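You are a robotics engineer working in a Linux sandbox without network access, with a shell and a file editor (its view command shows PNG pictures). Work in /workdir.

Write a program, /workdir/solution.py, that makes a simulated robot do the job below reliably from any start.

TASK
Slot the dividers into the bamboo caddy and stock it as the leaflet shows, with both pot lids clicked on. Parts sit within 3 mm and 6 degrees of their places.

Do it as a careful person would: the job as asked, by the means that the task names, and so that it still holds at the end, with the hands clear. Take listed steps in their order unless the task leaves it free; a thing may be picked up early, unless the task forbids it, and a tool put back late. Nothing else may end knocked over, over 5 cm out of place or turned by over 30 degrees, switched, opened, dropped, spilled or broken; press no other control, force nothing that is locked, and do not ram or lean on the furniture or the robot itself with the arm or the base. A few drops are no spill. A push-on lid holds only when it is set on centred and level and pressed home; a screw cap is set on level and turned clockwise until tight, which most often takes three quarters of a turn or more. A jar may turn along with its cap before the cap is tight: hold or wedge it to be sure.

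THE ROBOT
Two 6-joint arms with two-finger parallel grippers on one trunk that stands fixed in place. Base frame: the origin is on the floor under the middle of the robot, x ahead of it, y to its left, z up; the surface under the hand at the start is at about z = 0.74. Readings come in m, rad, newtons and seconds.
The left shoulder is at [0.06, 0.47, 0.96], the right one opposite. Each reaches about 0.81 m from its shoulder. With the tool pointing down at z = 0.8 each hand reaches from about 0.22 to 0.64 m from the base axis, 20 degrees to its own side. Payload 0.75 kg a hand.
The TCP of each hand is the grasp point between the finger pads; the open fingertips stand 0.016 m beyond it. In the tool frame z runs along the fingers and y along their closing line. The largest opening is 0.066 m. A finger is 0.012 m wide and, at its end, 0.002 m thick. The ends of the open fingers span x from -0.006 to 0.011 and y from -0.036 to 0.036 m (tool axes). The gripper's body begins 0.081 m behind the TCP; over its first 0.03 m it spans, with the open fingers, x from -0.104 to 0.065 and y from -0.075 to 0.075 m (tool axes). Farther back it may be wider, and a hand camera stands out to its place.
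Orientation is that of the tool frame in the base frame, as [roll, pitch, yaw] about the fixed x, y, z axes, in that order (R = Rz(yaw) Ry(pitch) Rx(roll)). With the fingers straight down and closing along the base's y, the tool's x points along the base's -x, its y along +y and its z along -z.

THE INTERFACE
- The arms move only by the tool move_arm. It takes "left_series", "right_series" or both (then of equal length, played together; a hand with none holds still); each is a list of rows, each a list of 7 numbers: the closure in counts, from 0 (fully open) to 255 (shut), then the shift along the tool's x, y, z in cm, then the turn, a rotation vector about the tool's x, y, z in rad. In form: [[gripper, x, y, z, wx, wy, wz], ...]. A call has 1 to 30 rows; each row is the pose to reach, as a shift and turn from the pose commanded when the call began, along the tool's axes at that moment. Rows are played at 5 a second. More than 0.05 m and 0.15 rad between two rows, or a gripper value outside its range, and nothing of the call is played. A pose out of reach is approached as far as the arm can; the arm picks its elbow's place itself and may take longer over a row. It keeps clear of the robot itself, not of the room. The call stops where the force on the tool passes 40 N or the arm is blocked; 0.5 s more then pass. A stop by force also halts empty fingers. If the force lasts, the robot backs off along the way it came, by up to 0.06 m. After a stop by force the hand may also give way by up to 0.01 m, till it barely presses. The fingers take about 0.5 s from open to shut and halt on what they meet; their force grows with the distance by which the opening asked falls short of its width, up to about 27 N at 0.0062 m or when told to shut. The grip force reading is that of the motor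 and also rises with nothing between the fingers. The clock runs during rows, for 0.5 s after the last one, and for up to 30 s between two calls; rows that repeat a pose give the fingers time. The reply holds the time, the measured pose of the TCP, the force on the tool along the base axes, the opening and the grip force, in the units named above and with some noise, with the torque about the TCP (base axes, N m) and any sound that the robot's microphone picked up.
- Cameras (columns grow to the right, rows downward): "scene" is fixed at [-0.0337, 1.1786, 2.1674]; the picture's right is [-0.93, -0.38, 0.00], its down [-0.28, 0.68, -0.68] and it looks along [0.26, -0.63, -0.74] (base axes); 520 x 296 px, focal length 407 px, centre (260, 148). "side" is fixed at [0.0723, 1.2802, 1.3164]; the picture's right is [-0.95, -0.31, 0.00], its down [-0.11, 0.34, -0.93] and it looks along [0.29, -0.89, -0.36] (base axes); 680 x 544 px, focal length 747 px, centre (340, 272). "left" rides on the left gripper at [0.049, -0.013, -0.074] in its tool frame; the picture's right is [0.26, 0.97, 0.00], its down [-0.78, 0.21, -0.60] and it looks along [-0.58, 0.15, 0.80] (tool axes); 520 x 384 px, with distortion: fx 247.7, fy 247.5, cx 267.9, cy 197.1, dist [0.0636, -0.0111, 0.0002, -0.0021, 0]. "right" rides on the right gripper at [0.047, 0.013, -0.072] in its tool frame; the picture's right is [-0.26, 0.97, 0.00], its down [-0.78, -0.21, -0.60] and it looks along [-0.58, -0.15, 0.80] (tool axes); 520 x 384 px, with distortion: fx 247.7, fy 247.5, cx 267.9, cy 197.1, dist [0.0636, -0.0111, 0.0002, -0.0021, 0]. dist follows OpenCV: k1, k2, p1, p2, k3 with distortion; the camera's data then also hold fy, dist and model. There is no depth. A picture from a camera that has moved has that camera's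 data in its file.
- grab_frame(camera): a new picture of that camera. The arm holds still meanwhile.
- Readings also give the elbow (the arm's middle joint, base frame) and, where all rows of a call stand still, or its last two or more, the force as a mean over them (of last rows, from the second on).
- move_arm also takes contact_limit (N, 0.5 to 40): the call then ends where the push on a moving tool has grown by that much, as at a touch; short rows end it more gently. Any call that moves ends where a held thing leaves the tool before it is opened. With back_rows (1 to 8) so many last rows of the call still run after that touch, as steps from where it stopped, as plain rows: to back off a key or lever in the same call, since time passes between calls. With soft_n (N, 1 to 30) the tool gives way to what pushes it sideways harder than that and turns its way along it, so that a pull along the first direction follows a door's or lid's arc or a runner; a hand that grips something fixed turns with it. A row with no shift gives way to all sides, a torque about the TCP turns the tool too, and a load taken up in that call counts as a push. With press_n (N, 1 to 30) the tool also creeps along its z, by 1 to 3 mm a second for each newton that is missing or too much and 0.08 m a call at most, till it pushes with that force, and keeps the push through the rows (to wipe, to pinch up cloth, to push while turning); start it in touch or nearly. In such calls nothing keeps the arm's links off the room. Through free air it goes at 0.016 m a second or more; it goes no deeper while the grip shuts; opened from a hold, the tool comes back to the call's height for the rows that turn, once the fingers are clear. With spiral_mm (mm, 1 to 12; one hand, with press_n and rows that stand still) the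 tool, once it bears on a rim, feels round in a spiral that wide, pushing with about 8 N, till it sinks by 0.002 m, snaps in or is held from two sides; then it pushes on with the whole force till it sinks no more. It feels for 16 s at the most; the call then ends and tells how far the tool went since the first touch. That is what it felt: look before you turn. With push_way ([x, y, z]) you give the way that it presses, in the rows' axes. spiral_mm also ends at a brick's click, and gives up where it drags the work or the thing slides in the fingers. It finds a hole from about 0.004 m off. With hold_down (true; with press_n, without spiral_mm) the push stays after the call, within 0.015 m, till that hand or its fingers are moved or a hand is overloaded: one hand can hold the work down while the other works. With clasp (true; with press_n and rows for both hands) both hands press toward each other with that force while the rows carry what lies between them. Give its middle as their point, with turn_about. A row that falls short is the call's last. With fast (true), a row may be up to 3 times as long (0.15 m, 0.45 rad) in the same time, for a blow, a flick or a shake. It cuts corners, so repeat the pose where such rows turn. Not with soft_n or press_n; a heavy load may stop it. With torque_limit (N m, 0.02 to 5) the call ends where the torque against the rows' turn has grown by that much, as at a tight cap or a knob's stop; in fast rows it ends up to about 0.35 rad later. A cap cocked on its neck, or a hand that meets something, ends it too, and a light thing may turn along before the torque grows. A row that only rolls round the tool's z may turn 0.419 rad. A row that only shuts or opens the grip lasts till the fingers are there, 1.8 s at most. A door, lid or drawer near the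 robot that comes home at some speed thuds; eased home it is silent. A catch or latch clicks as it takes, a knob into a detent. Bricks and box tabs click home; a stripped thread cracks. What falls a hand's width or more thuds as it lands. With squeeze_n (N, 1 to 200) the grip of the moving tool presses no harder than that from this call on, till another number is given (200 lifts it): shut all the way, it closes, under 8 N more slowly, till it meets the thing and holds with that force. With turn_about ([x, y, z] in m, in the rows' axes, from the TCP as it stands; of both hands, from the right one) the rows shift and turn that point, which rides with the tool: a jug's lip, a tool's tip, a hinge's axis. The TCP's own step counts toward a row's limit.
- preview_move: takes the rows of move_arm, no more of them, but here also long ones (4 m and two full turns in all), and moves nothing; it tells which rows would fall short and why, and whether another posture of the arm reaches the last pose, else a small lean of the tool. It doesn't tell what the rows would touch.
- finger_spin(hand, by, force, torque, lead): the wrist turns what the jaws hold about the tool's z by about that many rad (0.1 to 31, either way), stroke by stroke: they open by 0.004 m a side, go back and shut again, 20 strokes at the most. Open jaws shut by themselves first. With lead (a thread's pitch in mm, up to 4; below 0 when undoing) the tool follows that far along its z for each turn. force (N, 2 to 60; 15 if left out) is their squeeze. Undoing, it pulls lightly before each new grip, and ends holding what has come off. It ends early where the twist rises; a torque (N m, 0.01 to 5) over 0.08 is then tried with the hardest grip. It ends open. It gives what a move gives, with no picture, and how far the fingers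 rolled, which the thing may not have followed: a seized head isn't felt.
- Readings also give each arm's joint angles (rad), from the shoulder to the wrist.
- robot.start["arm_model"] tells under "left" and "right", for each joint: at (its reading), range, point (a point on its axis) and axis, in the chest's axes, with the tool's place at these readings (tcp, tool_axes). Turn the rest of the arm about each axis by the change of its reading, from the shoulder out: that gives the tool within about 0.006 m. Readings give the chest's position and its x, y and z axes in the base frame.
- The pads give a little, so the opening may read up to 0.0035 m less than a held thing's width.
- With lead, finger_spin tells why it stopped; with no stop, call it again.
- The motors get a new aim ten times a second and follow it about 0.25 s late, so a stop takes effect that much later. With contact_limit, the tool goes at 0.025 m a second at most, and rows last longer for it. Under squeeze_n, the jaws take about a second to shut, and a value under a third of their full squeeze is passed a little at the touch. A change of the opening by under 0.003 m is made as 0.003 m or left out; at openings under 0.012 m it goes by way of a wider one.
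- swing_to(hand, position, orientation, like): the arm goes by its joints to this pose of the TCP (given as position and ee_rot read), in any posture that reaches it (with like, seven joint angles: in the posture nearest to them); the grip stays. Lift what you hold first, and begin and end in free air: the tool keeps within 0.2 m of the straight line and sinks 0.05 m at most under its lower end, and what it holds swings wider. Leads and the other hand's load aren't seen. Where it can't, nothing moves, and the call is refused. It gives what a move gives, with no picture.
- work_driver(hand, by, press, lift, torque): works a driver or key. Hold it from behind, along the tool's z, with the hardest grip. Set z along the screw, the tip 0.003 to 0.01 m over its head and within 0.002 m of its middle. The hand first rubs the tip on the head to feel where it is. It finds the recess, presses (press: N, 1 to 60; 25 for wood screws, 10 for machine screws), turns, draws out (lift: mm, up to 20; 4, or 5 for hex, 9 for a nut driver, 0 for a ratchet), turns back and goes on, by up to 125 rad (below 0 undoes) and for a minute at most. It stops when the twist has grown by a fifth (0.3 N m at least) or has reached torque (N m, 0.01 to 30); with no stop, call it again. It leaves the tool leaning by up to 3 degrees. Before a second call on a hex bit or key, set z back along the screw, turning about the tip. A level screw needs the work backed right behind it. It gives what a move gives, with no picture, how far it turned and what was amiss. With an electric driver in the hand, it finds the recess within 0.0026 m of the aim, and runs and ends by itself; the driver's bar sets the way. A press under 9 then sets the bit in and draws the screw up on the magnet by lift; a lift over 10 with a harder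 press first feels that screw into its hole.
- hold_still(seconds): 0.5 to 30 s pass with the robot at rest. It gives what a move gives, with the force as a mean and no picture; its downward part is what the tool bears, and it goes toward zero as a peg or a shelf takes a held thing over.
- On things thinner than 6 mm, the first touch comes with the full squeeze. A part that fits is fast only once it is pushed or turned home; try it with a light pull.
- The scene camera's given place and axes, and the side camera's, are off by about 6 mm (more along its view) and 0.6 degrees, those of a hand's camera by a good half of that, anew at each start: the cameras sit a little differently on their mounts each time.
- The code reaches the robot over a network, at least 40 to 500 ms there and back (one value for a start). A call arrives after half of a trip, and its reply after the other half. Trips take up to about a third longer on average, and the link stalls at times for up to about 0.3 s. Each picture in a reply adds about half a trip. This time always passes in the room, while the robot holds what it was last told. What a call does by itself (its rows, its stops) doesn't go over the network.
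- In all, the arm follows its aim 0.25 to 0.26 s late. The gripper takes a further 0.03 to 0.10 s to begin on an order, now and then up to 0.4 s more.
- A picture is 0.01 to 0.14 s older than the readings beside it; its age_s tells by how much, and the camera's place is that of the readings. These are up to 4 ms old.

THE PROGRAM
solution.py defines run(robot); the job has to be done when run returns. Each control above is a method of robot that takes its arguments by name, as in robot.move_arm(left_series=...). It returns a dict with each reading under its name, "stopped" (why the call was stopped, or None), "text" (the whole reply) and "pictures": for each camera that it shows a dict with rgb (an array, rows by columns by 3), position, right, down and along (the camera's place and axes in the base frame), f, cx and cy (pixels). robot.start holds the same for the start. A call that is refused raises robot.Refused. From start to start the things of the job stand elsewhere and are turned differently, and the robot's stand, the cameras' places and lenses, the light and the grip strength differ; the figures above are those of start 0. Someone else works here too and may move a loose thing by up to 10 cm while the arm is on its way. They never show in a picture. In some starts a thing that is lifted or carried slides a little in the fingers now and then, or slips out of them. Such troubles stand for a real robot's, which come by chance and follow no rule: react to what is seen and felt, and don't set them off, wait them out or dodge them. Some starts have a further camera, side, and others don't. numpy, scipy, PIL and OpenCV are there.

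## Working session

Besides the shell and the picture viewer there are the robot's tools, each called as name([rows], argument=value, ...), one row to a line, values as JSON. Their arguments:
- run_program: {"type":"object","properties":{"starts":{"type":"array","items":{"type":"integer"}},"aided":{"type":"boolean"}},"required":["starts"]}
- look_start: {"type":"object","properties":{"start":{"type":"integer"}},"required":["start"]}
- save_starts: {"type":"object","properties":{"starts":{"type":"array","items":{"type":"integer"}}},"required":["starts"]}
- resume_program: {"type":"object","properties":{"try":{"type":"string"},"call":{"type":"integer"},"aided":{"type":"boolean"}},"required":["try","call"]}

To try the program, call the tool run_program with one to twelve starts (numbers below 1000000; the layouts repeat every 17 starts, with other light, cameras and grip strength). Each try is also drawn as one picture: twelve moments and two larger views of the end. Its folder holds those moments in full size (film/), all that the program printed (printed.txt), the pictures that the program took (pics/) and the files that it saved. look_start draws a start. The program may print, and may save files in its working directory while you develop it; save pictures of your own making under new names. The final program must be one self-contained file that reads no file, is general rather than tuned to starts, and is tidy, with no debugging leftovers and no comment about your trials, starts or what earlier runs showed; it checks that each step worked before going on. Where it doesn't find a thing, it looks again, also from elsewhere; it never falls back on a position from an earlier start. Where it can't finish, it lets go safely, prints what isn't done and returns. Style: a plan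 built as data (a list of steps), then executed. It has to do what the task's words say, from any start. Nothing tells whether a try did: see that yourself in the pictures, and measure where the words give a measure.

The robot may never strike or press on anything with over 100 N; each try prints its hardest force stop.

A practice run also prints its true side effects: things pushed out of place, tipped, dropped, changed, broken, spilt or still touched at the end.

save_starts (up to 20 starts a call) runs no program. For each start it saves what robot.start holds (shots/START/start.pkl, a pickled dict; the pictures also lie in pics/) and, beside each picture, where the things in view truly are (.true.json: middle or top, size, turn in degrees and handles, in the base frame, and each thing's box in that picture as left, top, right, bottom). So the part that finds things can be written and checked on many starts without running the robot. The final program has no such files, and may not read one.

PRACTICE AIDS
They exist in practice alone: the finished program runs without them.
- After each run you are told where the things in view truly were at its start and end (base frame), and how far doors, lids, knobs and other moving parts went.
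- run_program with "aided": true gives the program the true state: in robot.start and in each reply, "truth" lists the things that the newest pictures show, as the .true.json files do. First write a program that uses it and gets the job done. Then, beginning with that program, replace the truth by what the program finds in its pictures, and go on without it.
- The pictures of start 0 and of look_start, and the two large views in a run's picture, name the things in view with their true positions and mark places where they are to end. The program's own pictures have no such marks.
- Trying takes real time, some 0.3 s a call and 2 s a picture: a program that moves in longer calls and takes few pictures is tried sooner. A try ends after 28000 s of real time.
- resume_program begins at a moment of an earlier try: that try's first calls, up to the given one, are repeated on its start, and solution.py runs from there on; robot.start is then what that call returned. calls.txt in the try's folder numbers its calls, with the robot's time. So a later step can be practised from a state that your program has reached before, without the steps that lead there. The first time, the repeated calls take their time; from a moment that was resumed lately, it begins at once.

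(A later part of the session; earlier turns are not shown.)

```bash
cd /workdir && awk '/PICK pad pot/{c++} c>=1' runs/020_start29/log.txt | tail -150 | cut -c1-200
```

```text
PICK pad pot left tilt 37 v [-4.2 7.3 62.2] call 840 t 1873.8
  look 165 l shampoo=35 padpot=86 | err [3.4 -6.3 0.0] tilt 0 z [0.0 58.0]
    reach z=88.3 [2.8 1.2 0.8 -0.1 0.3 -0.1] F [ 3 -1  6]
  look 166 l shortd1=40 padpot=87 | err [4.0 -6.7 0.0] tilt 0 z [0.0 58.0]
    reach z=78.3 [2.7 -0.3 1.6 0.1 0.0 -0.3] F [-4  2  5]
    trim 3
    reach z=68.3 [-0.9 -0.8 -0.2 0.3 -0.0 0.0] F [-14   5   4]
    reach z=62.3 [0.6 0.7 -0.0 -0.0 0.2 -0.1] F [-8  3  6]
    fingers -> 38.8 9.9
PLACE pad pot caddy [76.5 -25.5 8.0] call 855
    reach z=81.1 [2.6 -0.7 1.6 0.2 0.3 0.1] F [ 0  0 -9]
  look 167 l padpot=62 | rel [-0.2 -0.7 57.2 -0.3 -0.3 0.1] hand [0.3 -0.3 0.5 -0.4] | err [1.0 -4.6 0.6] tilt 0 z [65.0 123.0]
  look 168 r padpot=73 | rel [-0.3 -0.4 57.5 -0.2 -0.3 0.2] hand [0.2 -0.1 0.7 -0.4] | err [0.9 -4.4 0.9] tilt 0 z [65.0 123.0]
    reach z=51.3 [-1.7 1.4 -4.8 0.5 0.0 -0.1] F [-11  12   1]
    trim 1
    dip 5.4 went 5.0 [0 0 3]
    reach z=35.3 [0.6 0.5 1.1 0.3 -0.1 0.3] F [ 3 -3  4]
  look 169 r padpot=62 | rel [-0.7 4.0 27.8 3.1 1.5 0.5] hand [-1.5 3.0 0.2 1.3] | err [0.3 -3.1 0.1] tilt 1 z [35.0 94.0]
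    reach z=23.3 [-0.1 1.1 -0.7 0.2 0.0 0.2] F [ 18 -22  -6]
    trim 4
    dip 4.7 went 5.1 [ 2 -3  5]
  look 170 r padpot=44 | rel [-1.3 1.5 7.8 -0.6 0.2 -0.1] hand [-1.8 3.4 0.5 1.0] | err [0.0 -3.7 0.2] tilt 1 z [15.0 74.0]
    reach z=23.3 [-0.6 2.0 -3.0 0.1 0.4 -0.1] F [-15  19   2]
    trim 4
    dip 4.3 went 2.2 [-9 10  3]
  look 171 r padpot=48 | rel [-2.7 2.7 9.6 2.2 1.3 0.0] hand [-3.3 5.9 -0.4 2.3] | err [0.1 -3.8 -0.1] tilt 6 z [15.0 78.0]
    reach z=23.3 [0.3 0.6 0.2 0.3 0.1 0.2] F [ 16 -19  -6]
    trim 2
    dip 5.8 went 8.5 [-11  14   3]
  look 172 r padpot=40 | rel [-1.4 2.5 4.8 1.0 1.1 0.0] hand [-3.8 6.8 -1.0 2.9] | err [0.4 -3.6 0.1] tilt 4 z [11.0 73.0]
    reach z=23.3 [0.5 -0.5 0.5 -0.1 0.1 -0.2] F [ 18 -20  -8]
    trim 4
    dip 6.2 went 4.2 [ 5 -4  5]
  look 173 r padpot=45 | rel [-1.6 0.7 10.2 0.5 0.6 -0.6] hand [-4.2 7.4 -0.9 3.2] | err [-0.1 -4.1 0.6] tilt 4 z [16.0 78.0]
  LETGO drop 9
    reach z=104.2 [-0.3 -0.2 -1.0 0.0 -0.1 0.1] F [ 6 -8 -9]
  look 174 l padpot=65 | rel [-2.7 1.0 0.0 -0.9 -0.5 -0.6] | err [0.2 -5.3 0.4] tilt 0 z [8.0 66.0]
  look 175 r bathcubebox=43 padpot=32 | rel [-2.7 1.1 0.1 -0.9 -0.6 -0.6] | err [0.3 -5.5 0.4] tilt 0 z [8.0 66.0]
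PICK lid 2 left tilt 12 ^ [-1.1 -1.9 31.4] call 897 t 2005.2
  look 176 l lid2=100 | err [5.1 -4.2 -0.0] tilt 0 z [0.0 28.0]
    reach z=57.4 [1.8 1.4 -1.6 -0.6 -0.2 -0.1] F [ 4 -1  6]
  look 177 l lid2=94 | err [5.1 -4.5 -0.0] tilt 0 z [0.0 28.0]
    reach z=47.4 [-1.0 -0.3 2.1 0.4 0.0 0.0] F [-4  3  4]
    trim 1
    reach z=37.4 [-0.9 -1.2 0.9 0.6 -0.2 0.1] F [ 6 -2 -7]
    reach z=31.4 [-0.0 -0.5 -0.4 0.5 0.0 -0.1] F [-3  1  5]
    fingers -> 15.0 32.8
PLACE lid 2 swab pot [0.0 0.0 51.0] call 911
    reach z=51.6 [-0.5 0.2 -0.3 -0.2 0.1 -0.3] F [10 -4 -9]
  look 178 l lid2=74 | rel [0.7 -0.8 29.6 -2.3 0.9 -0.2] hand [-0.1 -0.2 -0.1 1.1] | err [2.4 -4.5 0.4] tilt 1 z [89.0 118.0]
  look 179 r lid2=79 | rel [0.8 -0.7 29.7 -2.2 0.9 -0.2] hand [-0.0 -0.2 -0.0 1.1] | err [2.4 -4.4 0.5] tilt 1 z [89.0 118.0]
    reach z=73.8 [0.0 0.4 -0.2 -0.1 -0.1 -0.0] F [ 4 -4  5]
    trim 6
  look 180 r lid2=80 | rel [1.0 -0.3 8.6 -0.4 -0.3 0.9] hand [-0.2 -0.5 -0.3 1.3] | err [2.0 -4.7 -0.6] tilt 3 z [67.0 98.0]
    dip 5.7 went 5.5 [ 0 -2  5]
  look 181 r lid2=77 | rel [-1.1 -0.8 2.8 -0.1 0.3 1.0] hand [-0.5 -0.9 -0.5 1.2] | err [1.3 -4.3 -0.5] tilt 3 z [62.0 92.0]
   text: heard: snap
    press 5 [-0.8 0.1 -2.7] [7.7, -6.4, 13.2] [-0.6 1.0 -3.8] [-1.6, 6.3, 12.0] [-0.5 1.9 -3.2] [-0.5, 0.3, 2.3]
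  JOIN
PLACE swab pot caddy [-76.5 -25.5 8.0] call 933
  look 182 l showergel=5 swabpot=43 | rel [-4.1 1.9 0.7 -0.6 0.9 0.1] hand [-0.2 -0.1 0.3 0.9] | err [1.3 -5.2 10.5] tilt 1 z [8.0 67.0]
  look 183 r swabpot=91 | rel [-3.9 1.9 0.7 -0.6 0.7 0.1] hand [0.1 -0.1 0.3 0.8] | err [1.4 -5.2 10.5] tilt 1 z [8.0 67.0]
    reach z=14.3 [-1.8 1.0 -2.9 -0.0 0.5 0.2] F [-14  17   0]
    trim 6
    dip 6.5 went 5.3 [-12  14   4]
  look 184 r swabpot=94 | rel [-1.5 1.7 0.2 0.1 0.8 0.2] hand [-1.2 -0.4 0.2 1.4] | err [1.9 -5.1 11.0] tilt 1 z [8.0 67.0]
    reach z=14.3 [0.4 -0.7 1.7 -0.5 0.3 -0.0] F [ 11 -15  -5]
    trim 1
    dip 4.3 went 3.5 [-9 13  2]
  look 185 r swabpot=91 | rel [-0.8 0.9 0.0 -0.0 0.8 -0.1] hand [-1.2 -0.4 0.2 1.3] | err [1.5 -4.8 10.8] tilt 1 z [8.0 66.0]
  LETGO drop 0
    reach z=115.5 [-0.6 -0.1 -1.2 0.1 -0.2 -0.0] F [ 0  1 -8]
  look 186 l swabpot=58 padpot=34 | rel [-0.5 1.1 -0.0 -0.4 1.0 -0.1] | err [2.0 -4.7 10.8] tilt 0 z [8.0 66.0]
  look 187 r swabpot=95 | rel [-0.5 1.0 -0.0 -0.5 1.0 -0.1] | err [1.9 -4.6 10.8] tilt 0 z [8.0 66.0]
PICK lid 1 left tilt 37 ^ [-1.9 7.0 30.9] call 953 t 2122.8
  look 188 l lid1=100 | err [5.0 -2.9 -0.1] tilt 0 z [0.0 28.0]
    reach z=56.8 [1.4 -2.4 -0.4 0.0 0.3 0.3] F [4 2 6]
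  look 189 l lid1=99 | err [4.7 -3.1 -0.1] tilt 0 z [0.0 28.0]
    reach z=46.8 [0.9 -1.7 0.1 -0.0 0.3 0.2] F [2 2 6]
    trim 2
    reach z=36.8 [0.6 -1.0 -0.6 0.4 0.1 -0.0] F [3 0 5]
    reach z=30.8 [-0.4 0.7 0.4 0.2 0.1 -0.2] F [0 0 5]
    fingers -> 15.0 32.6
PLACE lid 1 pad pot [0.0 0.0 51.0] call 969
    reach z=50.4 [0.8 0.0 0.0 0.1 0.3 0.4] F [  9  -1 -12]
  look 190 l lid1=60 | rel [-2.2 1.0 27.4 3.3 1.1 -0.2] hand [-0.3 1.1 1.1 0.8] | err [-0.1 -5.3 0.8] tilt 1 z [85.0 114.0]
  look 191 r lid1=78 | rel [-2.0 1.2 27.3 3.4 1.1 -0.2] hand [-0.3 1.1 1.1 0.8] | err [-0.2 -5.3 0.7] tilt 1 z [85.0 114.0]
    reach z=73.5 [-1.3 -0.8 4.1 -0.2 -0.3 0.8] F [ 17 -21  -6]
    trim 4
  look 192 r padpot=33 lid1=73 | rel [0.9 -0.9 11.7 0.5 -0.2 1.7] hand [-0.4 1.7 0.8 1.1] | err [0.6 -4.7 1.2] tilt 5 z [68.0 101.0]
    trim 9
  look 193 r padpot=27 lid1=78 | rel [-0.3 -1.3 9.5 0.3 -0.0 1.9] hand [-0.4 1.8 0.8 1.3] | err [0.4 -5.1 1.0] tilt 6 z [65.0 99.0]
    dip 6.5 went 3.6 [-8 10  7]
  look 194 r padpot=10 lid1=66 | rel [-1.0 0.1 5.7 0.5 0.3 2.0] hand [-0.4 1.6 0.8 1.2] | err [0.5 -5.0 0.2] tilt 5 z [62.0 95.0]
   text: heard: snap
    press 6 [-0.2 1.9 -3.5] [7.1, -6.4, 13.6] [-0.4 2.7 -4.9] [-2.1, 5.3, 15.4] [-0.1 1.4 -4.5] [5.4, -4.5, 2.8]
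  JOIN
PLACE pad pot caddy [76.5 -25.5 8.0] call 1000
  look 195 l padpot=70 | rel [-4.6 3.0 2.1 -0.3 -0.2 -0.6] hand [-0.1 0.7 1.9 0.4] | err [-1.2 -2.8 11.9] tilt 4 z [8.0 69.0]
  look 196 r padpot=39 | rel [-4.6 3.0 2.1 -0.2 -0.2 -0.6] hand [-0.1 0.7 1.9 0.4] | err [-1.2 -2.8 11.9] tilt 4 z [8.0 69.0]
    reach z=14.3 [-0.6 1.3 -1.6 0.2 -0.1 -0.2] F [-15  19   2]
    trim 2
    dip 5.0 went 2.7 [-1  3  4]
  look 197 r padpot=36 | rel [0.4 1.5 1.4 0.3 -0.3 0.3] hand [-0.1 0.7 1.9 0.4] | err [0.6 -6.1 12.2] tilt 2 z [8.0 67.0]
    reach z=14.3 [-1.0 -0.6 2.7 -0.2 -0.1 0.0] F [ 14 -17  -7]
    trim 2
    dip 5.6 went 3.4 [ 4 -5  4]
  look 198 r padpot=40 | rel [-1.5 1.2 0.4 1.7 0.7 -0.1] hand [-1.4 2.9 0.9 1.4] | err [-0.8 -5.2 11.2] tilt 1 z [8.0 67.0]
    reach z=14.3 [1.1 0.3 1.3 -0.1 -0.1 0.2] F [ 17 -20  -8]
    trim 7
    dip 4.5 went 3.4 [-3  2  6]
  look 199 r padpot=39 | rel [-0.4 -0.3 0.2 -0.3 0.3 -0.1] hand [-1.4 2.9 0.9 1.4] | err [-0.0 -7.4 11.0] tilt 1 z [8.0 67.0]
  LETGO drop 0
    reach z=112.7 [-0.1 0.4 -1.3 0.0 0.0 0.1] F [ 7 -6 -8]
  look 200 l padpot=88 | rel [-0.3 0.8 -0.0 -1.6 0.1 -0.1] | err [0.1 -5.5 10.8] tilt 0 z [8.0 66.0]
  look 201 r padpot=36 | rel [-0.3 0.8 -0.0 -1.6 0.1 -0.1] | err [0.1 -5.5 10.8] tilt 0 z [8.0 66.0]
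  look 202 l 
  look 203 l padpot=42
  look 204 l 
  look 205 r shortd2=42 shampoo=40 padpot=44
  look 206 r 
  look 207 r padpot=33
INSPECT True call 1050
    shampoo [0.7 -1.0 -0.7 -0.0 0.2 119.8] true [0.4 -1.5]
    conditioner [0.7 -0.6 -0.4 -0.1 0.1 90.2] true [0.4 0.0]
    shower gel [0.5 -0.4 -0.4 -0.1 0.0 59.7] true [0.2 0.6]
    lotion [-0.7 -0.4 -0.5 -0.2 0.1 104.9] true [-1.0 1.3]
    shower cap box [-0.1 -1.1 -0.2 0.4 -0.1 -0.2] true [-0.4 -1.6]
    bath cube box [-0.1 -1.9 -0.2 0.1 0.8 -179.7] true [-0.6 -1.0]
    swab pot [0.1 -0.1 0.0 -1.4 -0.9 74.9] true [-0.8 0.0]
    pad pot [-0.6 0.3 -0.1 -1.2 -1.7 74.9] true [-2.4 1.8]
## The caddy is stocked and both lids are clicked on.
```

```bash
cd /workdir && grep -n "PICK\|PLACE\|##\|SEARCH\|INSPECT" runs/020_start20/log.txt | tail -32; awk '/PICK shower cap box/{c++} c>=1' runs/020_start20/log.txt | grep -v "^    trim" | head -120 | cut -c1-170
```

```text
477:PICK swab pot left tilt 0 v [0.0 0.0 60.0] call 735 t 1637.0
486:PLACE swab pot None [260.0 130.0 740.0] call 748
497:PICK swab pot right tilt 37 v [7.3 -4.2 62.2] call 763 t 1698.4
506:PLACE swab pot caddy [-76.5 -25.5 8.0] call 777
527:PICK pad pot left tilt 30 ^ [-5.5 -1.5 60.9] call 811 t 1816.1
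536:PLACE pad pot caddy [76.5 -25.5 8.0] call 824
553:PICK lid 1 right tilt 22 ^ [-0.0 -4.2 31.6] call 853 t 1916.9
562:PLACE lid 1 swab pot [0.0 0.0 51.0] call 868
576:PLACE swab pot caddy [-76.5 -25.5 8.0] call 897
595:PICK lid 2 left tilt 30 ^ [-5.6 -1.5 31.4] call 918 t 2062.3
604:PLACE lid 2 pad pot [0.0 0.0 51.0] call 932
628:PLACE pad pot caddy [76.5 -25.5 8.0] call 970
653:INSPECT False call 1020
662:PICK conditioner right tilt 22 ^ [-0.9 -3.4 90.6] call 1020 t 2305.0
671:PLACE conditioner caddy [-25.5 25.5 8.0] call 1034
687:PICK bath cube box left tilt 30 ^ [-16.1 4.0 69.4] call 1062 t 2415.2
696:PLACE bath cube box None [390.0 0.0 740.0] call 1077
707:PICK bath cube box left tilt 37 v [-8.8 0.0 65.2] call 1092 t 2484.4
716:PLACE bath cube box caddy [25.5 -25.5 8.0] call 1106
741:## Trying again, as the left arm was stopped: stopped in row 6 (left hand): the force on the tool passed its limit at 40 N (the readings are from after the stop); the commanded pose is now the measured one.
743:PLACE bath cube box None [400.0 -50.0 740.0] call 1168
754:## Trying again, as the bath cube box isn't where it was put.
756:SEARCH bath cube box call 1184
757:## Trying again, as the bath cube box isn't found.
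758:SEARCH bath cube box call 1241
759:## Trying again, as the bath cube box isn't found.
760:SEARCH bath cube box call 1297
761:## Trying again, as the bath cube box isn't found.
762:SEARCH bath cube box call 1354
763:## Trying again, as the bath cube box isn't found.
764:## Stopping, as the bath cube box could not be put in its place.
765:## Not done: bath cube box on the caddy
PICK shower cap box right tilt 30 v [-0.0 -6.8 65.4] call 528 t 1167.6
  look 111 r showercapbox=100 | err [-6.8 0.9 0.0] tilt 0 z [0.0 60.0]
    reach z=91.4 [1.9 2.7 2.0 -0.4 0.1 0.0] F [-10  -9   2]
  look 112 r showercapbox=100 | err [-7.0 1.3 0.0] tilt 0 z [0.0 60.0]
    reach z=81.4 [0.8 0.8 -0.3 -0.2 -0.0 -0.0] F [-9 -9  4]
    reach z=71.4 [-0.2 -1.5 -1.6 0.3 -0.3 -0.1] F [-5 -3  5]
    reach z=65.4 [-0.2 -2.3 -1.4 0.6 -0.0 -0.1] F [ 0 -2  5]
    fingers -> 39.4 4.7
PLACE shower cap box caddy [-25.5 -25.5 8.0] call 542
    reach z=84.6 [0.3 1.2 1.1 -0.0 -0.0 -0.5] F [ 2  1 -9]
  look 113 r showergel=14 showercapbox=93 | rel [-0.1 -1.3 56.5 -0.3 0.5 -0.2] hand [-0.3 0.6 0.0 0.3] | err [-6.7 3.5 -0.4] tilt 0 z [65.0 125.0]
  look 114 l showercapbox=93 | rel [0.0 -1.9 57.0 -0.2 0.4 -0.3] hand [-0.3 0.3 0.3 0.2] | err [-6.8 3.1 0.1] tilt 0 z [65.0 125.0]
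    reach z=51.1 [-1.1 -0.9 -2.3 -0.3 0.8 0.5] F [-18 -11   3]
    dip 8.8 went 11.5 [-14  -9   2]
    reach z=35.1 [-0.4 -0.2 -1.4 -0.0 0.3 0.3] F [-1  0  4]
  look 115 l showercapbox=94 | rel [-0.2 -0.6 25.4 0.5 0.3 0.3] hand [-0.3 0.1 0.1 0.2] | err [-6.0 2.3 0.5] tilt 1 z [33.0 94.0]
    reach z=32.1 [0.3 0.8 0.6 0.4 -0.2 0.3] F [ 1 -1  4]
    dip 4.6 went 6.7 [-21 -15   2]
  look 116 l showercapbox=93 | rel [-1.3 -2.9 14.4 -2.3 0.2 -0.1] hand [-0.3 -1.8 -0.6 0.3] | err [-6.3 1.7 -0.5] tilt 3 z [22.0 84.0]
    reach z=32.1 [1.5 -0.5 0.1 -0.3 -0.1 0.1] F [24 17 -5]
    dip 6.1 went 6.4 [-16 -10   3]
  look 117 l showercapbox=90 | rel [-1.1 -3.6 16.5 -2.2 0.5 0.1] hand [-0.4 -3.8 -1.1 0.3] | err [-6.1 2.0 -0.4] tilt 3 z [24.0 86.0]
    reach z=32.1 [1.4 0.6 1.9 0.1 -0.1 -0.2] F [20 14 -6]
    dip 5.3 went 6.0 [-2 -1  4]
  look 118 l showercapbox=89 | rel [-0.8 -3.3 16.1 -2.7 0.4 0.2] hand [-0.4 -6.4 -1.7 0.4] | err [-5.8 1.4 -0.9] tilt 3 z [23.0 86.0]
    reach z=32.1 [1.4 0.6 1.3 -0.2 -0.3 0.1] F [24 16 -5]
    dip 7.0 went 9.8 [-15  -8   3]
  look 119 l showercapbox=93 | rel [-2.0 -3.9 14.2 -2.2 0.5 0.4] hand [-0.4 -8.0 -2.2 0.4] | err [-6.0 1.8 -0.8] tilt 2 z [22.0 84.0]
  LETGO drop 18
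    reach z=113.3 [0.0 0.6 -0.0 -0.1 -0.0 -0.2] F [ 1  1 -8]
  look 120 r showergel=22 showercapbox=96 | rel [-2.7 -2.5 -0.1 -0.2 -0.0 -0.0] | err [-6.4 1.9 -0.0] tilt 0 z [8.0 68.0]
  look 121 l showercapbox=96 | rel [-2.7 -2.6 -0.0 -0.1 0.1 0.0] | err [-6.8 2.0 0.0] tilt 0 z [8.0 68.0]
PICK shower cap box right tilt 22 ^ [-0.0 -14.4 69.6] call 582 t 1291.8
  look 122 r showercapbox=84 | err [-6.6 2.1 0.0] tilt 0 z [8.0 68.0]
    reach z=103.6 [1.3 0.4 -1.4 0.2 0.2 -0.2] F [-1 -1  5]
  look 123 r shortd1=33 showercapbox=82 | err [-6.6 1.8 0.1] tilt 0 z [8.0 68.0]
    reach z=93.7 [1.0 -0.5 -1.1 0.3 0.1 0.0] F [3 2 5]
    reach z=83.7 [0.4 0.0 1.4 0.0 -0.1 0.2] F [-19 -15   2]
    reach z=77.7 [3.0 -0.0 -1.6 -0.2 0.6 0.9] F [-6 -4  8]
    fingers -> 39.4 4.1
PLACE shower cap box caddy [-25.5 -25.5 8.0] call 597
  look 124 r showergel=41 showercapbox=68 | rel [-3.3 -3.5 -1.0 -0.6 -0.1 -0.1] hand [-0.0 -0.1 -0.8 -0.0] | err [-6.3 2.0 -0.9] tilt 1 z [8.0 68.0]
  look 125 l shampoo=37 showercapbox=91 | rel [-3.2 -2.9 -0.8 0.1 -0.1 -0.1] hand [0.0 0.5 -0.6 -0.0] | err [-6.1 2.0 -0.7] tilt 1 z [8.0 68.0]
## Trying again, as the shower cap box has slid too far in the fingers.
    reach z=128.8 [-1.9 -1.1 2.4 0.6 -0.3 -0.4] F [ 1  0 -9]
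PLACE shower cap box None [260.0 130.0 740.0] call 602
    reach z=145.9 [-1.4 -1.7 2.6 0.8 -0.3 -0.5] F [ 2  0 -8]
  look 126 r showercapbox=85 | rel [-4.3 -1.5 20.1 -1.2 0.1 0.3] hand [0.1 -0.5 -1.1 -0.2] | err [-8.2 1.1 0.1] tilt 1 z [19.0 80.0]
  look 127 l showercapbox=90 | rel [-3.8 -1.1 20.1 -0.5 -0.1 0.2] hand [0.4 0.1 -1.0 -0.4] | err [-7.8 1.1 0.1] tilt 1 z [19.0 80.0]
    reach z=6.0 [1.3 -0.0 1.4 -0.2 -0.0 0.1] F [-1 -3  6]
    dip 8.3 went 6.8 [-4 -9  4]
  look 128 l showercapbox=95 | rel [1.0 -2.3 0.1 -0.2 -0.0 0.2] hand [0.6 -0.2 -1.3 -0.6] | err [-8.0 -0.2 0.1] tilt 1 z [0.0 61.0]
  LETGO drop 0
    reach z=95.5 [-2.4 -1.4 2.0 0.4 -0.3 -0.3] F [-1  1 -8]
  look 129 r showercapbox=100 | rel [1.6 -1.7 0.1 -0.6 0.4 0.0] | err [-8.2 0.6 0.1] tilt 0 z [0.0 60.0]
  look 130 l showercapbox=100 | rel [1.7 -1.5 0.1 -0.3 0.1 0.0] | err [-8.3 0.6 0.1] tilt 0 z [0.0 60.0]
PICK shower cap box right tilt 30 v [-0.0 -6.8 65.4] call 617 t 1371.7
  look 131 r showercapbox=100 | err [-7.9 1.2 0.3] tilt 0 z [0.0 60.0]
    reach z=91.6 [0.9 -0.4 -0.7 0.2 0.5 -0.1] F [1 3 5]
  look 132 r showercapbox=98 | err [-8.0 1.5 0.3] tilt 0 z [0.0 60.0]
    reach z=81.6 [0.8 -1.1 0.1 0.1 0.2 0.0] F [1 3 5]
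    reach z=71.6 [-0.1 -0.2 0.0 0.0 -0.3 -0.1] F [1 4 6]
    reach z=65.6 [1.2 0.3 0.1 -0.1 0.2 -0.2] F [ -4 -10   5]
    fingers -> 38.9 7.6
PLACE shower cap box caddy [-25.5 -25.5 8.0] call 631
    reach z=84.2 [1.1 1.0 0.4 -0.2 -0.1 -0.1] F [ 3  8 -9]
  look 133 r showergel=21 showercapbox=92 | rel [0.8 1.3 58.5 -0.1 -0.1 0.2] hand [0.0 1.0 0.5 0.0] | err [-5.7 3.2 -0.5] tilt 0 z [67.0 127.0]
  look 134 l showercapbox=95 | rel [0.9 0.6 59.0 0.1 -0.2 0.0] hand [0.1 0.8 0.8 -0.0] | err [-5.7 2.9 0.0] tilt 0 z [67.0 127.0]
    reach z=51.0 [-1.9 -0.9 -2.9 -0.2 0.3 0.1] F [-10  -6   2]
    dip 7.7 went 8.8 [-22 -15   0]
    reach z=35.0 [0.5 1.1 0.5 0.2 -0.0 0.3] F [-4 -3  5]
  look 135 l showercapbox=94 | rel [0.7 -0.3 27.1 -0.1 0.0 0.3] hand [0.1 -0.4 0.5 -0.0] | err [-6.1 2.3 0.2] tilt 0 z [35.0 95.0]
    reach z=32.1 [-0.1 0.5 -0.3 -0.1 0.3 -0.1] F [-3 -2  4]
    dip 3.3 went 4.8 [-21 -13   2]
  look 136 l showercapbox=93 | rel [-1.6 -0.7 15.7 -0.1 0.7 0.1] hand [0.1 -0.1 0.5 -0.0] | err [-7.1 3.1 -0.3] tilt 0 z [24.0 84.0]
    reach z=32.1 [0.8 0.4 0.5 0.3 0.1 0.3] F [ 7  6 -7]
    dip 6.9 went 6.4 [1 1 3]
  look 137 l showercapbox=90 | rel [-0.1 -0.1 17.5 0.1 0.4 0.3] hand [0.0 0.1 0.4 -0.0] | err [-6.8 2.5 -0.4] tilt 0 z [26.0 86.0]
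  LETGO drop 18
    reach z=114.2 [2.4 1.1 2.2 -0.2 0.4 0.1] F [ 2  1 -8]
  look 138 r showergel=12 showercapbox=87 | rel [-0.3 0.9 -0.1 -0.1 0.1 0.2] | err [-6.7 3.0 -0.0] tilt 0 z [8.0 68.0]
  look 139 l showercapbox=96 | rel [-0.4 0.7 -0.0 -0.0 0.1 0.3] | err [-6.9 3.1 0.0] tilt 0 z [8.0 68.0]
PICK bath cube box right tilt 44 v [-0.0 -13.5 70.3] call 655 t 1455.3
  look 140 r conditioner=22 bathcubebox=100 | err [-5.6 2.3 -0.3] tilt 0 z [0.0 60.0]
    reach z=96.0 [0.9 1.2 1.0 -0.0 -0.0 0.1] F [-15  -6   4]
  look 141 r bathcubebox=100 | err [-6.1 2.6 -0.3] tilt 0 z [0.0 60.0]
    reach z=86.0 [0.5 -0.8 -1.3 0.4 0.2 -0.1] F [-7 -4  5]
    reach z=76.0 [0.3 -1.1 -0.6 0.3 0.1 -0.2] F [19  6 -7]
    reach z=70.0 [0.2 0.6 -0.0 -0.0 -0.2 -0.3] F [-5 -2  4]
    fingers -> 39.5 5.7
PLACE bath cube box caddy [25.5 -25.5 8.0] call 668
    reach z=88.9 [3.4 1.5 4.0 -0.4 -0.2 0.3] F [ 1  0 -9]
  look 142 r bathcubebox=90 | rel [-3.0 0.6 56.1 -0.4 0.5 0.3] hand [-0.2 -0.1 0.3 0.1] | err [-6.4 3.7 0.1] tilt 0 z [64.0 124.0]
  look 143 l bathcubebox=87 | rel [-2.9 -0.4 56.5 -0.3 0.5 0.2] hand [-0.1 -0.4 0.4 0.1] | err [-6.3 3.2 0.5] tilt 0 z [64.0 124.0]
    reach z=51.1 [-2.9 -0.9 -3.7 -0.7 0.6 0.4] F [-14 -12   4]
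    dip 7.4 went 8.6 [-12  -9   3]
    reach z=35.1 [0.7 0.2 0.4 -0.3 -0.4 -0.0] F [-8 -6  4]
  look 144 l bathcubebox=87 | rel [0.9 -0.9 27.1 -0.7 -0.4 -0.1] hand [-0.1 -1.3 0.1 0.1] | err [-6.2 2.7 0.1] tilt 1 z [35.0 95.0]
    reach z=32.1 [0.3 0.1 -0.5 0.0 -0.0 0.1] F [-11  -7   3]
    dip 6.3 went 5.3 [-7 -5  3]
  look 145 l bathcubebox=84 | rel [-0.0 -2.3 17.5 -1.9 0.1 -0.0] hand [-0.1 -3.5 -0.6 0.1] | err [-7.0 3.2 -0.5] tilt 2 z [25.0 86.0]
    reach z=32.1 [0.8 0.7 1.4 0.1 -0.2 -0.1] F [24 17 -7]
    dip 5.2 went 4.7 [-1 -1  4]
  look 146 l bathcubebox=79 | rel [0.3 -3.2 17.1 -2.1 -0.0 -0.1] hand [-0.1 -5.5 -1.2 0.1] | err [-6.9 2.4 -0.9] tilt 2 z [25.0 86.0]
    reach z=32.1 [-1.7 0.5 0.9 -0.2 0.4 0.4] F [25 16 -8]
    dip 7.1 went 6.0 [0 0 4]
  look 147 l bathcubebox=81 | rel [-0.3 -2.4 17.4 -1.8 0.1 0.4] hand [-0.1 -7.2 -2.2 0.1] | err [-6.5 3.2 -0.5] tilt 2 z [25.0 87.0]
    reach z=32.1 [1.3 2.0 2.8 0.4 -0.6 0.1] F [24 15 -9]
    dip 5.2 went 6.0 [-6 -4  5]
  look 148 l bathcubebox=84 | rel [-1.5 -3.6 16.1 -2.3 0.1 0.3] hand [-0.1 -9.3 -2.8 0.2] | err [-6.9 2.4 -0.8] tilt 2 z [24.0 86.0]
  LETGO drop 18
    reach z=119.8 [0.4 0.5 -0.2 -0.2 0.2 0.1] F [ 0  0 -9]
  look 149 r conditioner=10 bathcubebox=95 | rel [-1.3 -3.3 0.1 -0.0 -0.1 -0.1] | err [-6.6 1.8 0.2] tilt 0 z [8.0 68.0]
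  look 150 l conditioner=16 bathcubebox=91 | rel [-1.4 -3.2 -0.0 -0.0 -0.0 -0.2] | err [-6.8 2.3 0.0] tilt 0 z [8.0 68.0]
PICK bath cube box left tilt 30 ^ [-16.1 4.0 69.4] call 709 t 1581.9
  look 151 l conditioner=10 bathcubebox=84 | err [-6.6 2.3 0.0] tilt 0 z [8.0 68.0]
    reach z=103.4 [-0.7 0.7 1.4 0.1 -0.2 -0.2] F [ 4 -5  5]
  look 152 l shortd2=36 bathcubebox=91 | err [-6.4 2.1 -0.0] tilt 0 z [8.0 68.0]
    reach z=93.3 [-2.5 -1.2 1.7 0.7 -0.3 0.0] F [1 1 5]
    reach z=83.3 [1.9 0.2 -0.9 0.3 0.3 0.3] F [0 0 4]
```

```bash
cd /workdir && cat dev/p5.py; cat dev/crop.py; cat dev/eb.py; cat dev/lib.py | head -60; ls shots | tr '\n' ' '
```

```text
from p2 import *
for s in map(int,sys.argv[1:]):
    w,T=layout(s);o=[];t0=time.process_time()
    for st,t,tg in steps(w,T):
        if os.environ.get('KIND',t.kind)!=t.kind: continue
        try:
            way=plan_transfer(w,t,tg,0);o.append('%s %s%.1f%s'%(t.name[:3],way.side[0],way.cost,'*' if way.stopover else ''))
        except Trouble: o.append(t.name[:3]+' INF')
    for n in('swab pot','pad pot'):
        T[n].kind,T[n].shape='closed pot',closed_pot(T[n].colour)
    w.things[:]=[t for t in w.things if t.kind!='lid'];o.append('| re:')
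    for t in w.riders(T['caddy']):
        if t.kind!='divider': o.append('%.1f'%min(x.cost for x in transfers(t,picks(w,t,w.pose(t)),puts(w,t,w.pose(t)))))
    print(s,' '.join(o),'cpu',round(time.process_time()-t0),flush=True)
from ov import *
run,name=sys.argv[1:3];N=list(map(int,sys.argv[3:]));ims=[];S=int(os.environ.get('S',460))
for n in N:
    w,T,v=getlook(run,n);t=T[name];p=v.project(place(w.scene(v)[t],t.shape.corners));lo,hi=p.min(0),p.max(0);r=(hi-lo).max()*.62;c=(lo+hi)/2;k=S/(2*r)
    M=np.array([[k,0,-(c[0]-r)*k],[0,k,-(c[1]-r)*k]]);im=cv2.warpAffine(np.clip(v.rgb[...,::-1]*float(os.environ.get('G',150)),0,255).astype(np.uint8),M,(S,S),flags=cv2.INTER_CUBIC)
    e=Edges(v,t,w.scene(v),w.camera(v)[Z,:3],np.zeros((6,6)))
    if e.count:
        e.match(np.zeros(6),0)
        for q,g in zip(e.pixel,e.weight.sum(1)): cv2.circle(im,tuple((M@[*q,1]).round().astype(int).tolist()),1,(0,255,0) if g>.34 else (0,0,255),-1)
    ims.append(im)
mont(ims,'/workdir/pics/a.png',min(len(N),4),N)
from sv import *
from ov import getlook
src=open('/workdir/src/c_vision.py').read()
w,T,V,ok=base('018_start2');w.put(T['long rest'],on_table(.2124,-.0323,93.5*DEG),ON_TABLE);identify(w,T['short rest'],V)
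cases=[('shade',w,v,[T['long divider']]) for v in V if v.tag in(11,43,59,34,20,51,70)]+[('shadeR',w,v,[T['long rest']]) for v in V if v.tag in(11,43,59,34,20,51,70)]
for tag,names,ns in(('seat',['long divider'],(21,22,25,27,36,40,54,61,69)),('held',['short divider 3'],(59,60,61,64,65,66,67)),('black',['pad pot'],(141,142,143,146,147,156,160,161)),('lid',['lid 1'],(150,151,152,153,154,156)),('lid',['lid 2'],(159,160,161,162)),('caddy',['caddy'],(5,27,60,83,110,135,152,161)),('bottle',['shampoo'],(73,74,76,77,78,110,156)),('white',['swab pot'],(133,134,136,137,138,151))):
    for n in ns:
        w2,T2,v=getlook('018_start9',n);cases.append((tag,w2,v,[T2[k] for k in names]))
def sup(w,v,t,d):
    P=w.scene(v);P[t]=P[t]@frame(d);e=Edges(v,t,P,w.camera(v)[Z,:3],np.eye(6)*1e-8)
    if e.count<15: return np.nan
    e.match(np.zeros(6),0);return e.support
def ev(label,*subs):
    s=src
    for a,b in subs: assert a in s,a;s=s.replace(a,b)
    g=dict(globals());exec(s,g);globals()['Edges']=g['Edges'];R={}
    for tag,w,v,ts in cases:
        for t in ts: R.setdefault(tag,[]).append([sup(w,v,t,(0,0,0)),np.nanmean([sup(w,v,t,np.array(d)*MM) for d in((3,3,0),(-3,-5,0),(0,0,4),(8,-8,0))])])
    print('%-10s'%label,' '.join('%s %d/%d'%(k,*(100*np.nanmean(r,0))) for k,r in R.items()))
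A="agreement = (contrast * wanted).sum(-1) / (wanted ** 2).sum(-1)"
def B(b): return (A,f"agreement = (contrast * wanted) @ ({b}, 1, 1) / (wanted ** 2 @ ({b}, 1, 1))")
G=('glossy=thing.colour == "black"','glossy=thing.colour in ("black","walnut")')
D=('(0.9 - too_dark)','(1.4 - too_dark)')
if __name__=='__main__':
    ev('now');ev('b.15',B(.15));ev('b.05',B(.05));ev('G',G);ev('D',D);ev('b.15 G',B(.15),G);ev('b.15 G D',B(.15),G,D);ev('b.05 D',B(.05),D)
import sys,pickle,time,glob,os
sys.path.insert(0,'/workdir/dev')
for _f in sorted(glob.glob('/workdir/src/*.py')): exec(compile(open(_f).read(),_f,'exec'))
from mont import mont
np.set_printoptions(precision=2,suppress=True,linewidth=170)
ALIAS={'caddy':'bamboo caddy','shampoo':'mini shampoo','conditioner':'mini conditioner','shower gel':'mini shower gel','lotion':'mini lotion','pad pot':'cotton pad pot','lid':'pot lid','long rest':'slotted rest','short rest':'slotted rest'}
def tname(t): n=t.name.rstrip(' 123');return ALIAS.get(n,n)
def tpose(k): return frame([*k['centre'][:2],k['foot_top_z'][0]],(0,0,k['yaw']*DEG))
def nearest(K,t,pose):
    c=[k for k in K if k['name']==tname(t)]
    return min(c,key=lambda k:length(np.array(k['centre'][:2])-pose[:2,3])) if c else None
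def load(s,run='008'):
    L,K=pickle.load(open(f'/workdir/runs/{run}_start{s}/log.pkl','rb'));M={l[1]:l[2] for l in L if l[0]=='mount'};V=[]
    for l in L:
        if l[0]=='pic': v=View(l[1],l[3],M[l[1]],.066,[Thing('robot','robot','hand',PLATFORM,base=on_table(0,0))]);v.tag=l[2];V.append(v)
    return V,K
def draw(w,v,things=None,k=1,gain=120):
    im=cv2.resize(np.clip(v.rgb[...,::-1]*gain,0,255).astype(np.uint8),None,fx=k,fy=k,interpolation=cv2.INTER_CUBIC)
    hand=v.hand;back=inverse(w.camera(v))
    poses=w.scene(v)
    for t in things or w.found()+[hand]:
        e=Edges(v,t,poses,back[:3,Z],np.zeros((6,6)))
        if e.count:
            e.match(np.zeros(6),0)
            for p,g in zip(e.pixel,e.weight.sum(1)): cv2.circle(im,tuple(((p+.5)*k-.5).round().astype(int).tolist()),0 if k<3 else 1,(0,255,0) if g>.34 else (0,0,255),-1)
    return im
0 1 10 11 12 13 14 15 16 2 3 4 5 6 7 8 9 
```

```bash
cd /workdir/dev && cat ov.py | head -30; S=380 python crop.py 020_start20 "shower gel" 113 120 133 138 && cp ../pics/a.png ../pics/b.png; S=380 python crop.py 020_start29 "pad pot" 192 194 199 207
```

```text
from lib import *
def restore(w,snap):
    w.state,w.cov=snap[0].copy(),snap[1].copy();T={t.name:t for t in w.things}
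    if len(snap[2])<len(w.things):
        k=len(w.things)-len(snap[2]);names=snap[5] if len(snap)>5 else None
        for n in('swab pot','pad pot')[:k]: T[n].kind,T[n].shape='closed pot',closed_pot(T[n].colour)
        w.things[:]=[t for t in w.things if t.name in names] if names else w.things[:-k]
    for t,(b,c) in zip(w.things,snap[2]): t.base=b;t.carrier=T.get(c,c)
    w.joints,w.pictured=dict(snap[3]),dict(snap[4]);return T
def getlook(run,n,after=True):
    d,b,a=pickle.load(open(glob.glob(f'/workdir/runs/{run}*/ov/{n:03d}.pkl')[0],'rb'));v=View.__new__(View);v.__dict__.update(d);v.rgb=v.rgb.astype(np.float32)
    v.hand=Thing("fingers","fingers","hand",fingers(round(d['hand']/MM,1)),base=np.eye(4),carrier=v.side)
    B=d['blinds'];v.blinds=[Thing('robot','robot','hand',sh,base=x) for sh,x in zip((PLATFORM,HAND_BODY,fingers(round(B[3]/MM))),B)]
    w=World(make_things());T=restore(w,a if after else b);return w,T,v
if __name__=='__main__':
    run=sys.argv[1];k=float(os.environ.get('K',1));ims=[];N=list(map(int,sys.argv[2:]));box=eval(os.environ.get('BOX','0,520,0,384'))
    for n in N:
        w,T,v=getlook(run,n);im=draw(w,v,None,k,130) if not os.environ.get('RAW') else cv2.resize(np.clip(v.rgb[...,::-1]*130,0,255).astype(np.uint8),None,fx=k,fy=k,interpolation=cv2.INTER_CUBIC)
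        x0,x1,y0,y1=(int(b*k) for b in box);ims.append(im[y0:y1,x0:x1])
    mont(ims,'/workdir/pics/a.png',min(len(N),max(1,int(1900/ims[0].shape[1]))),N)
```

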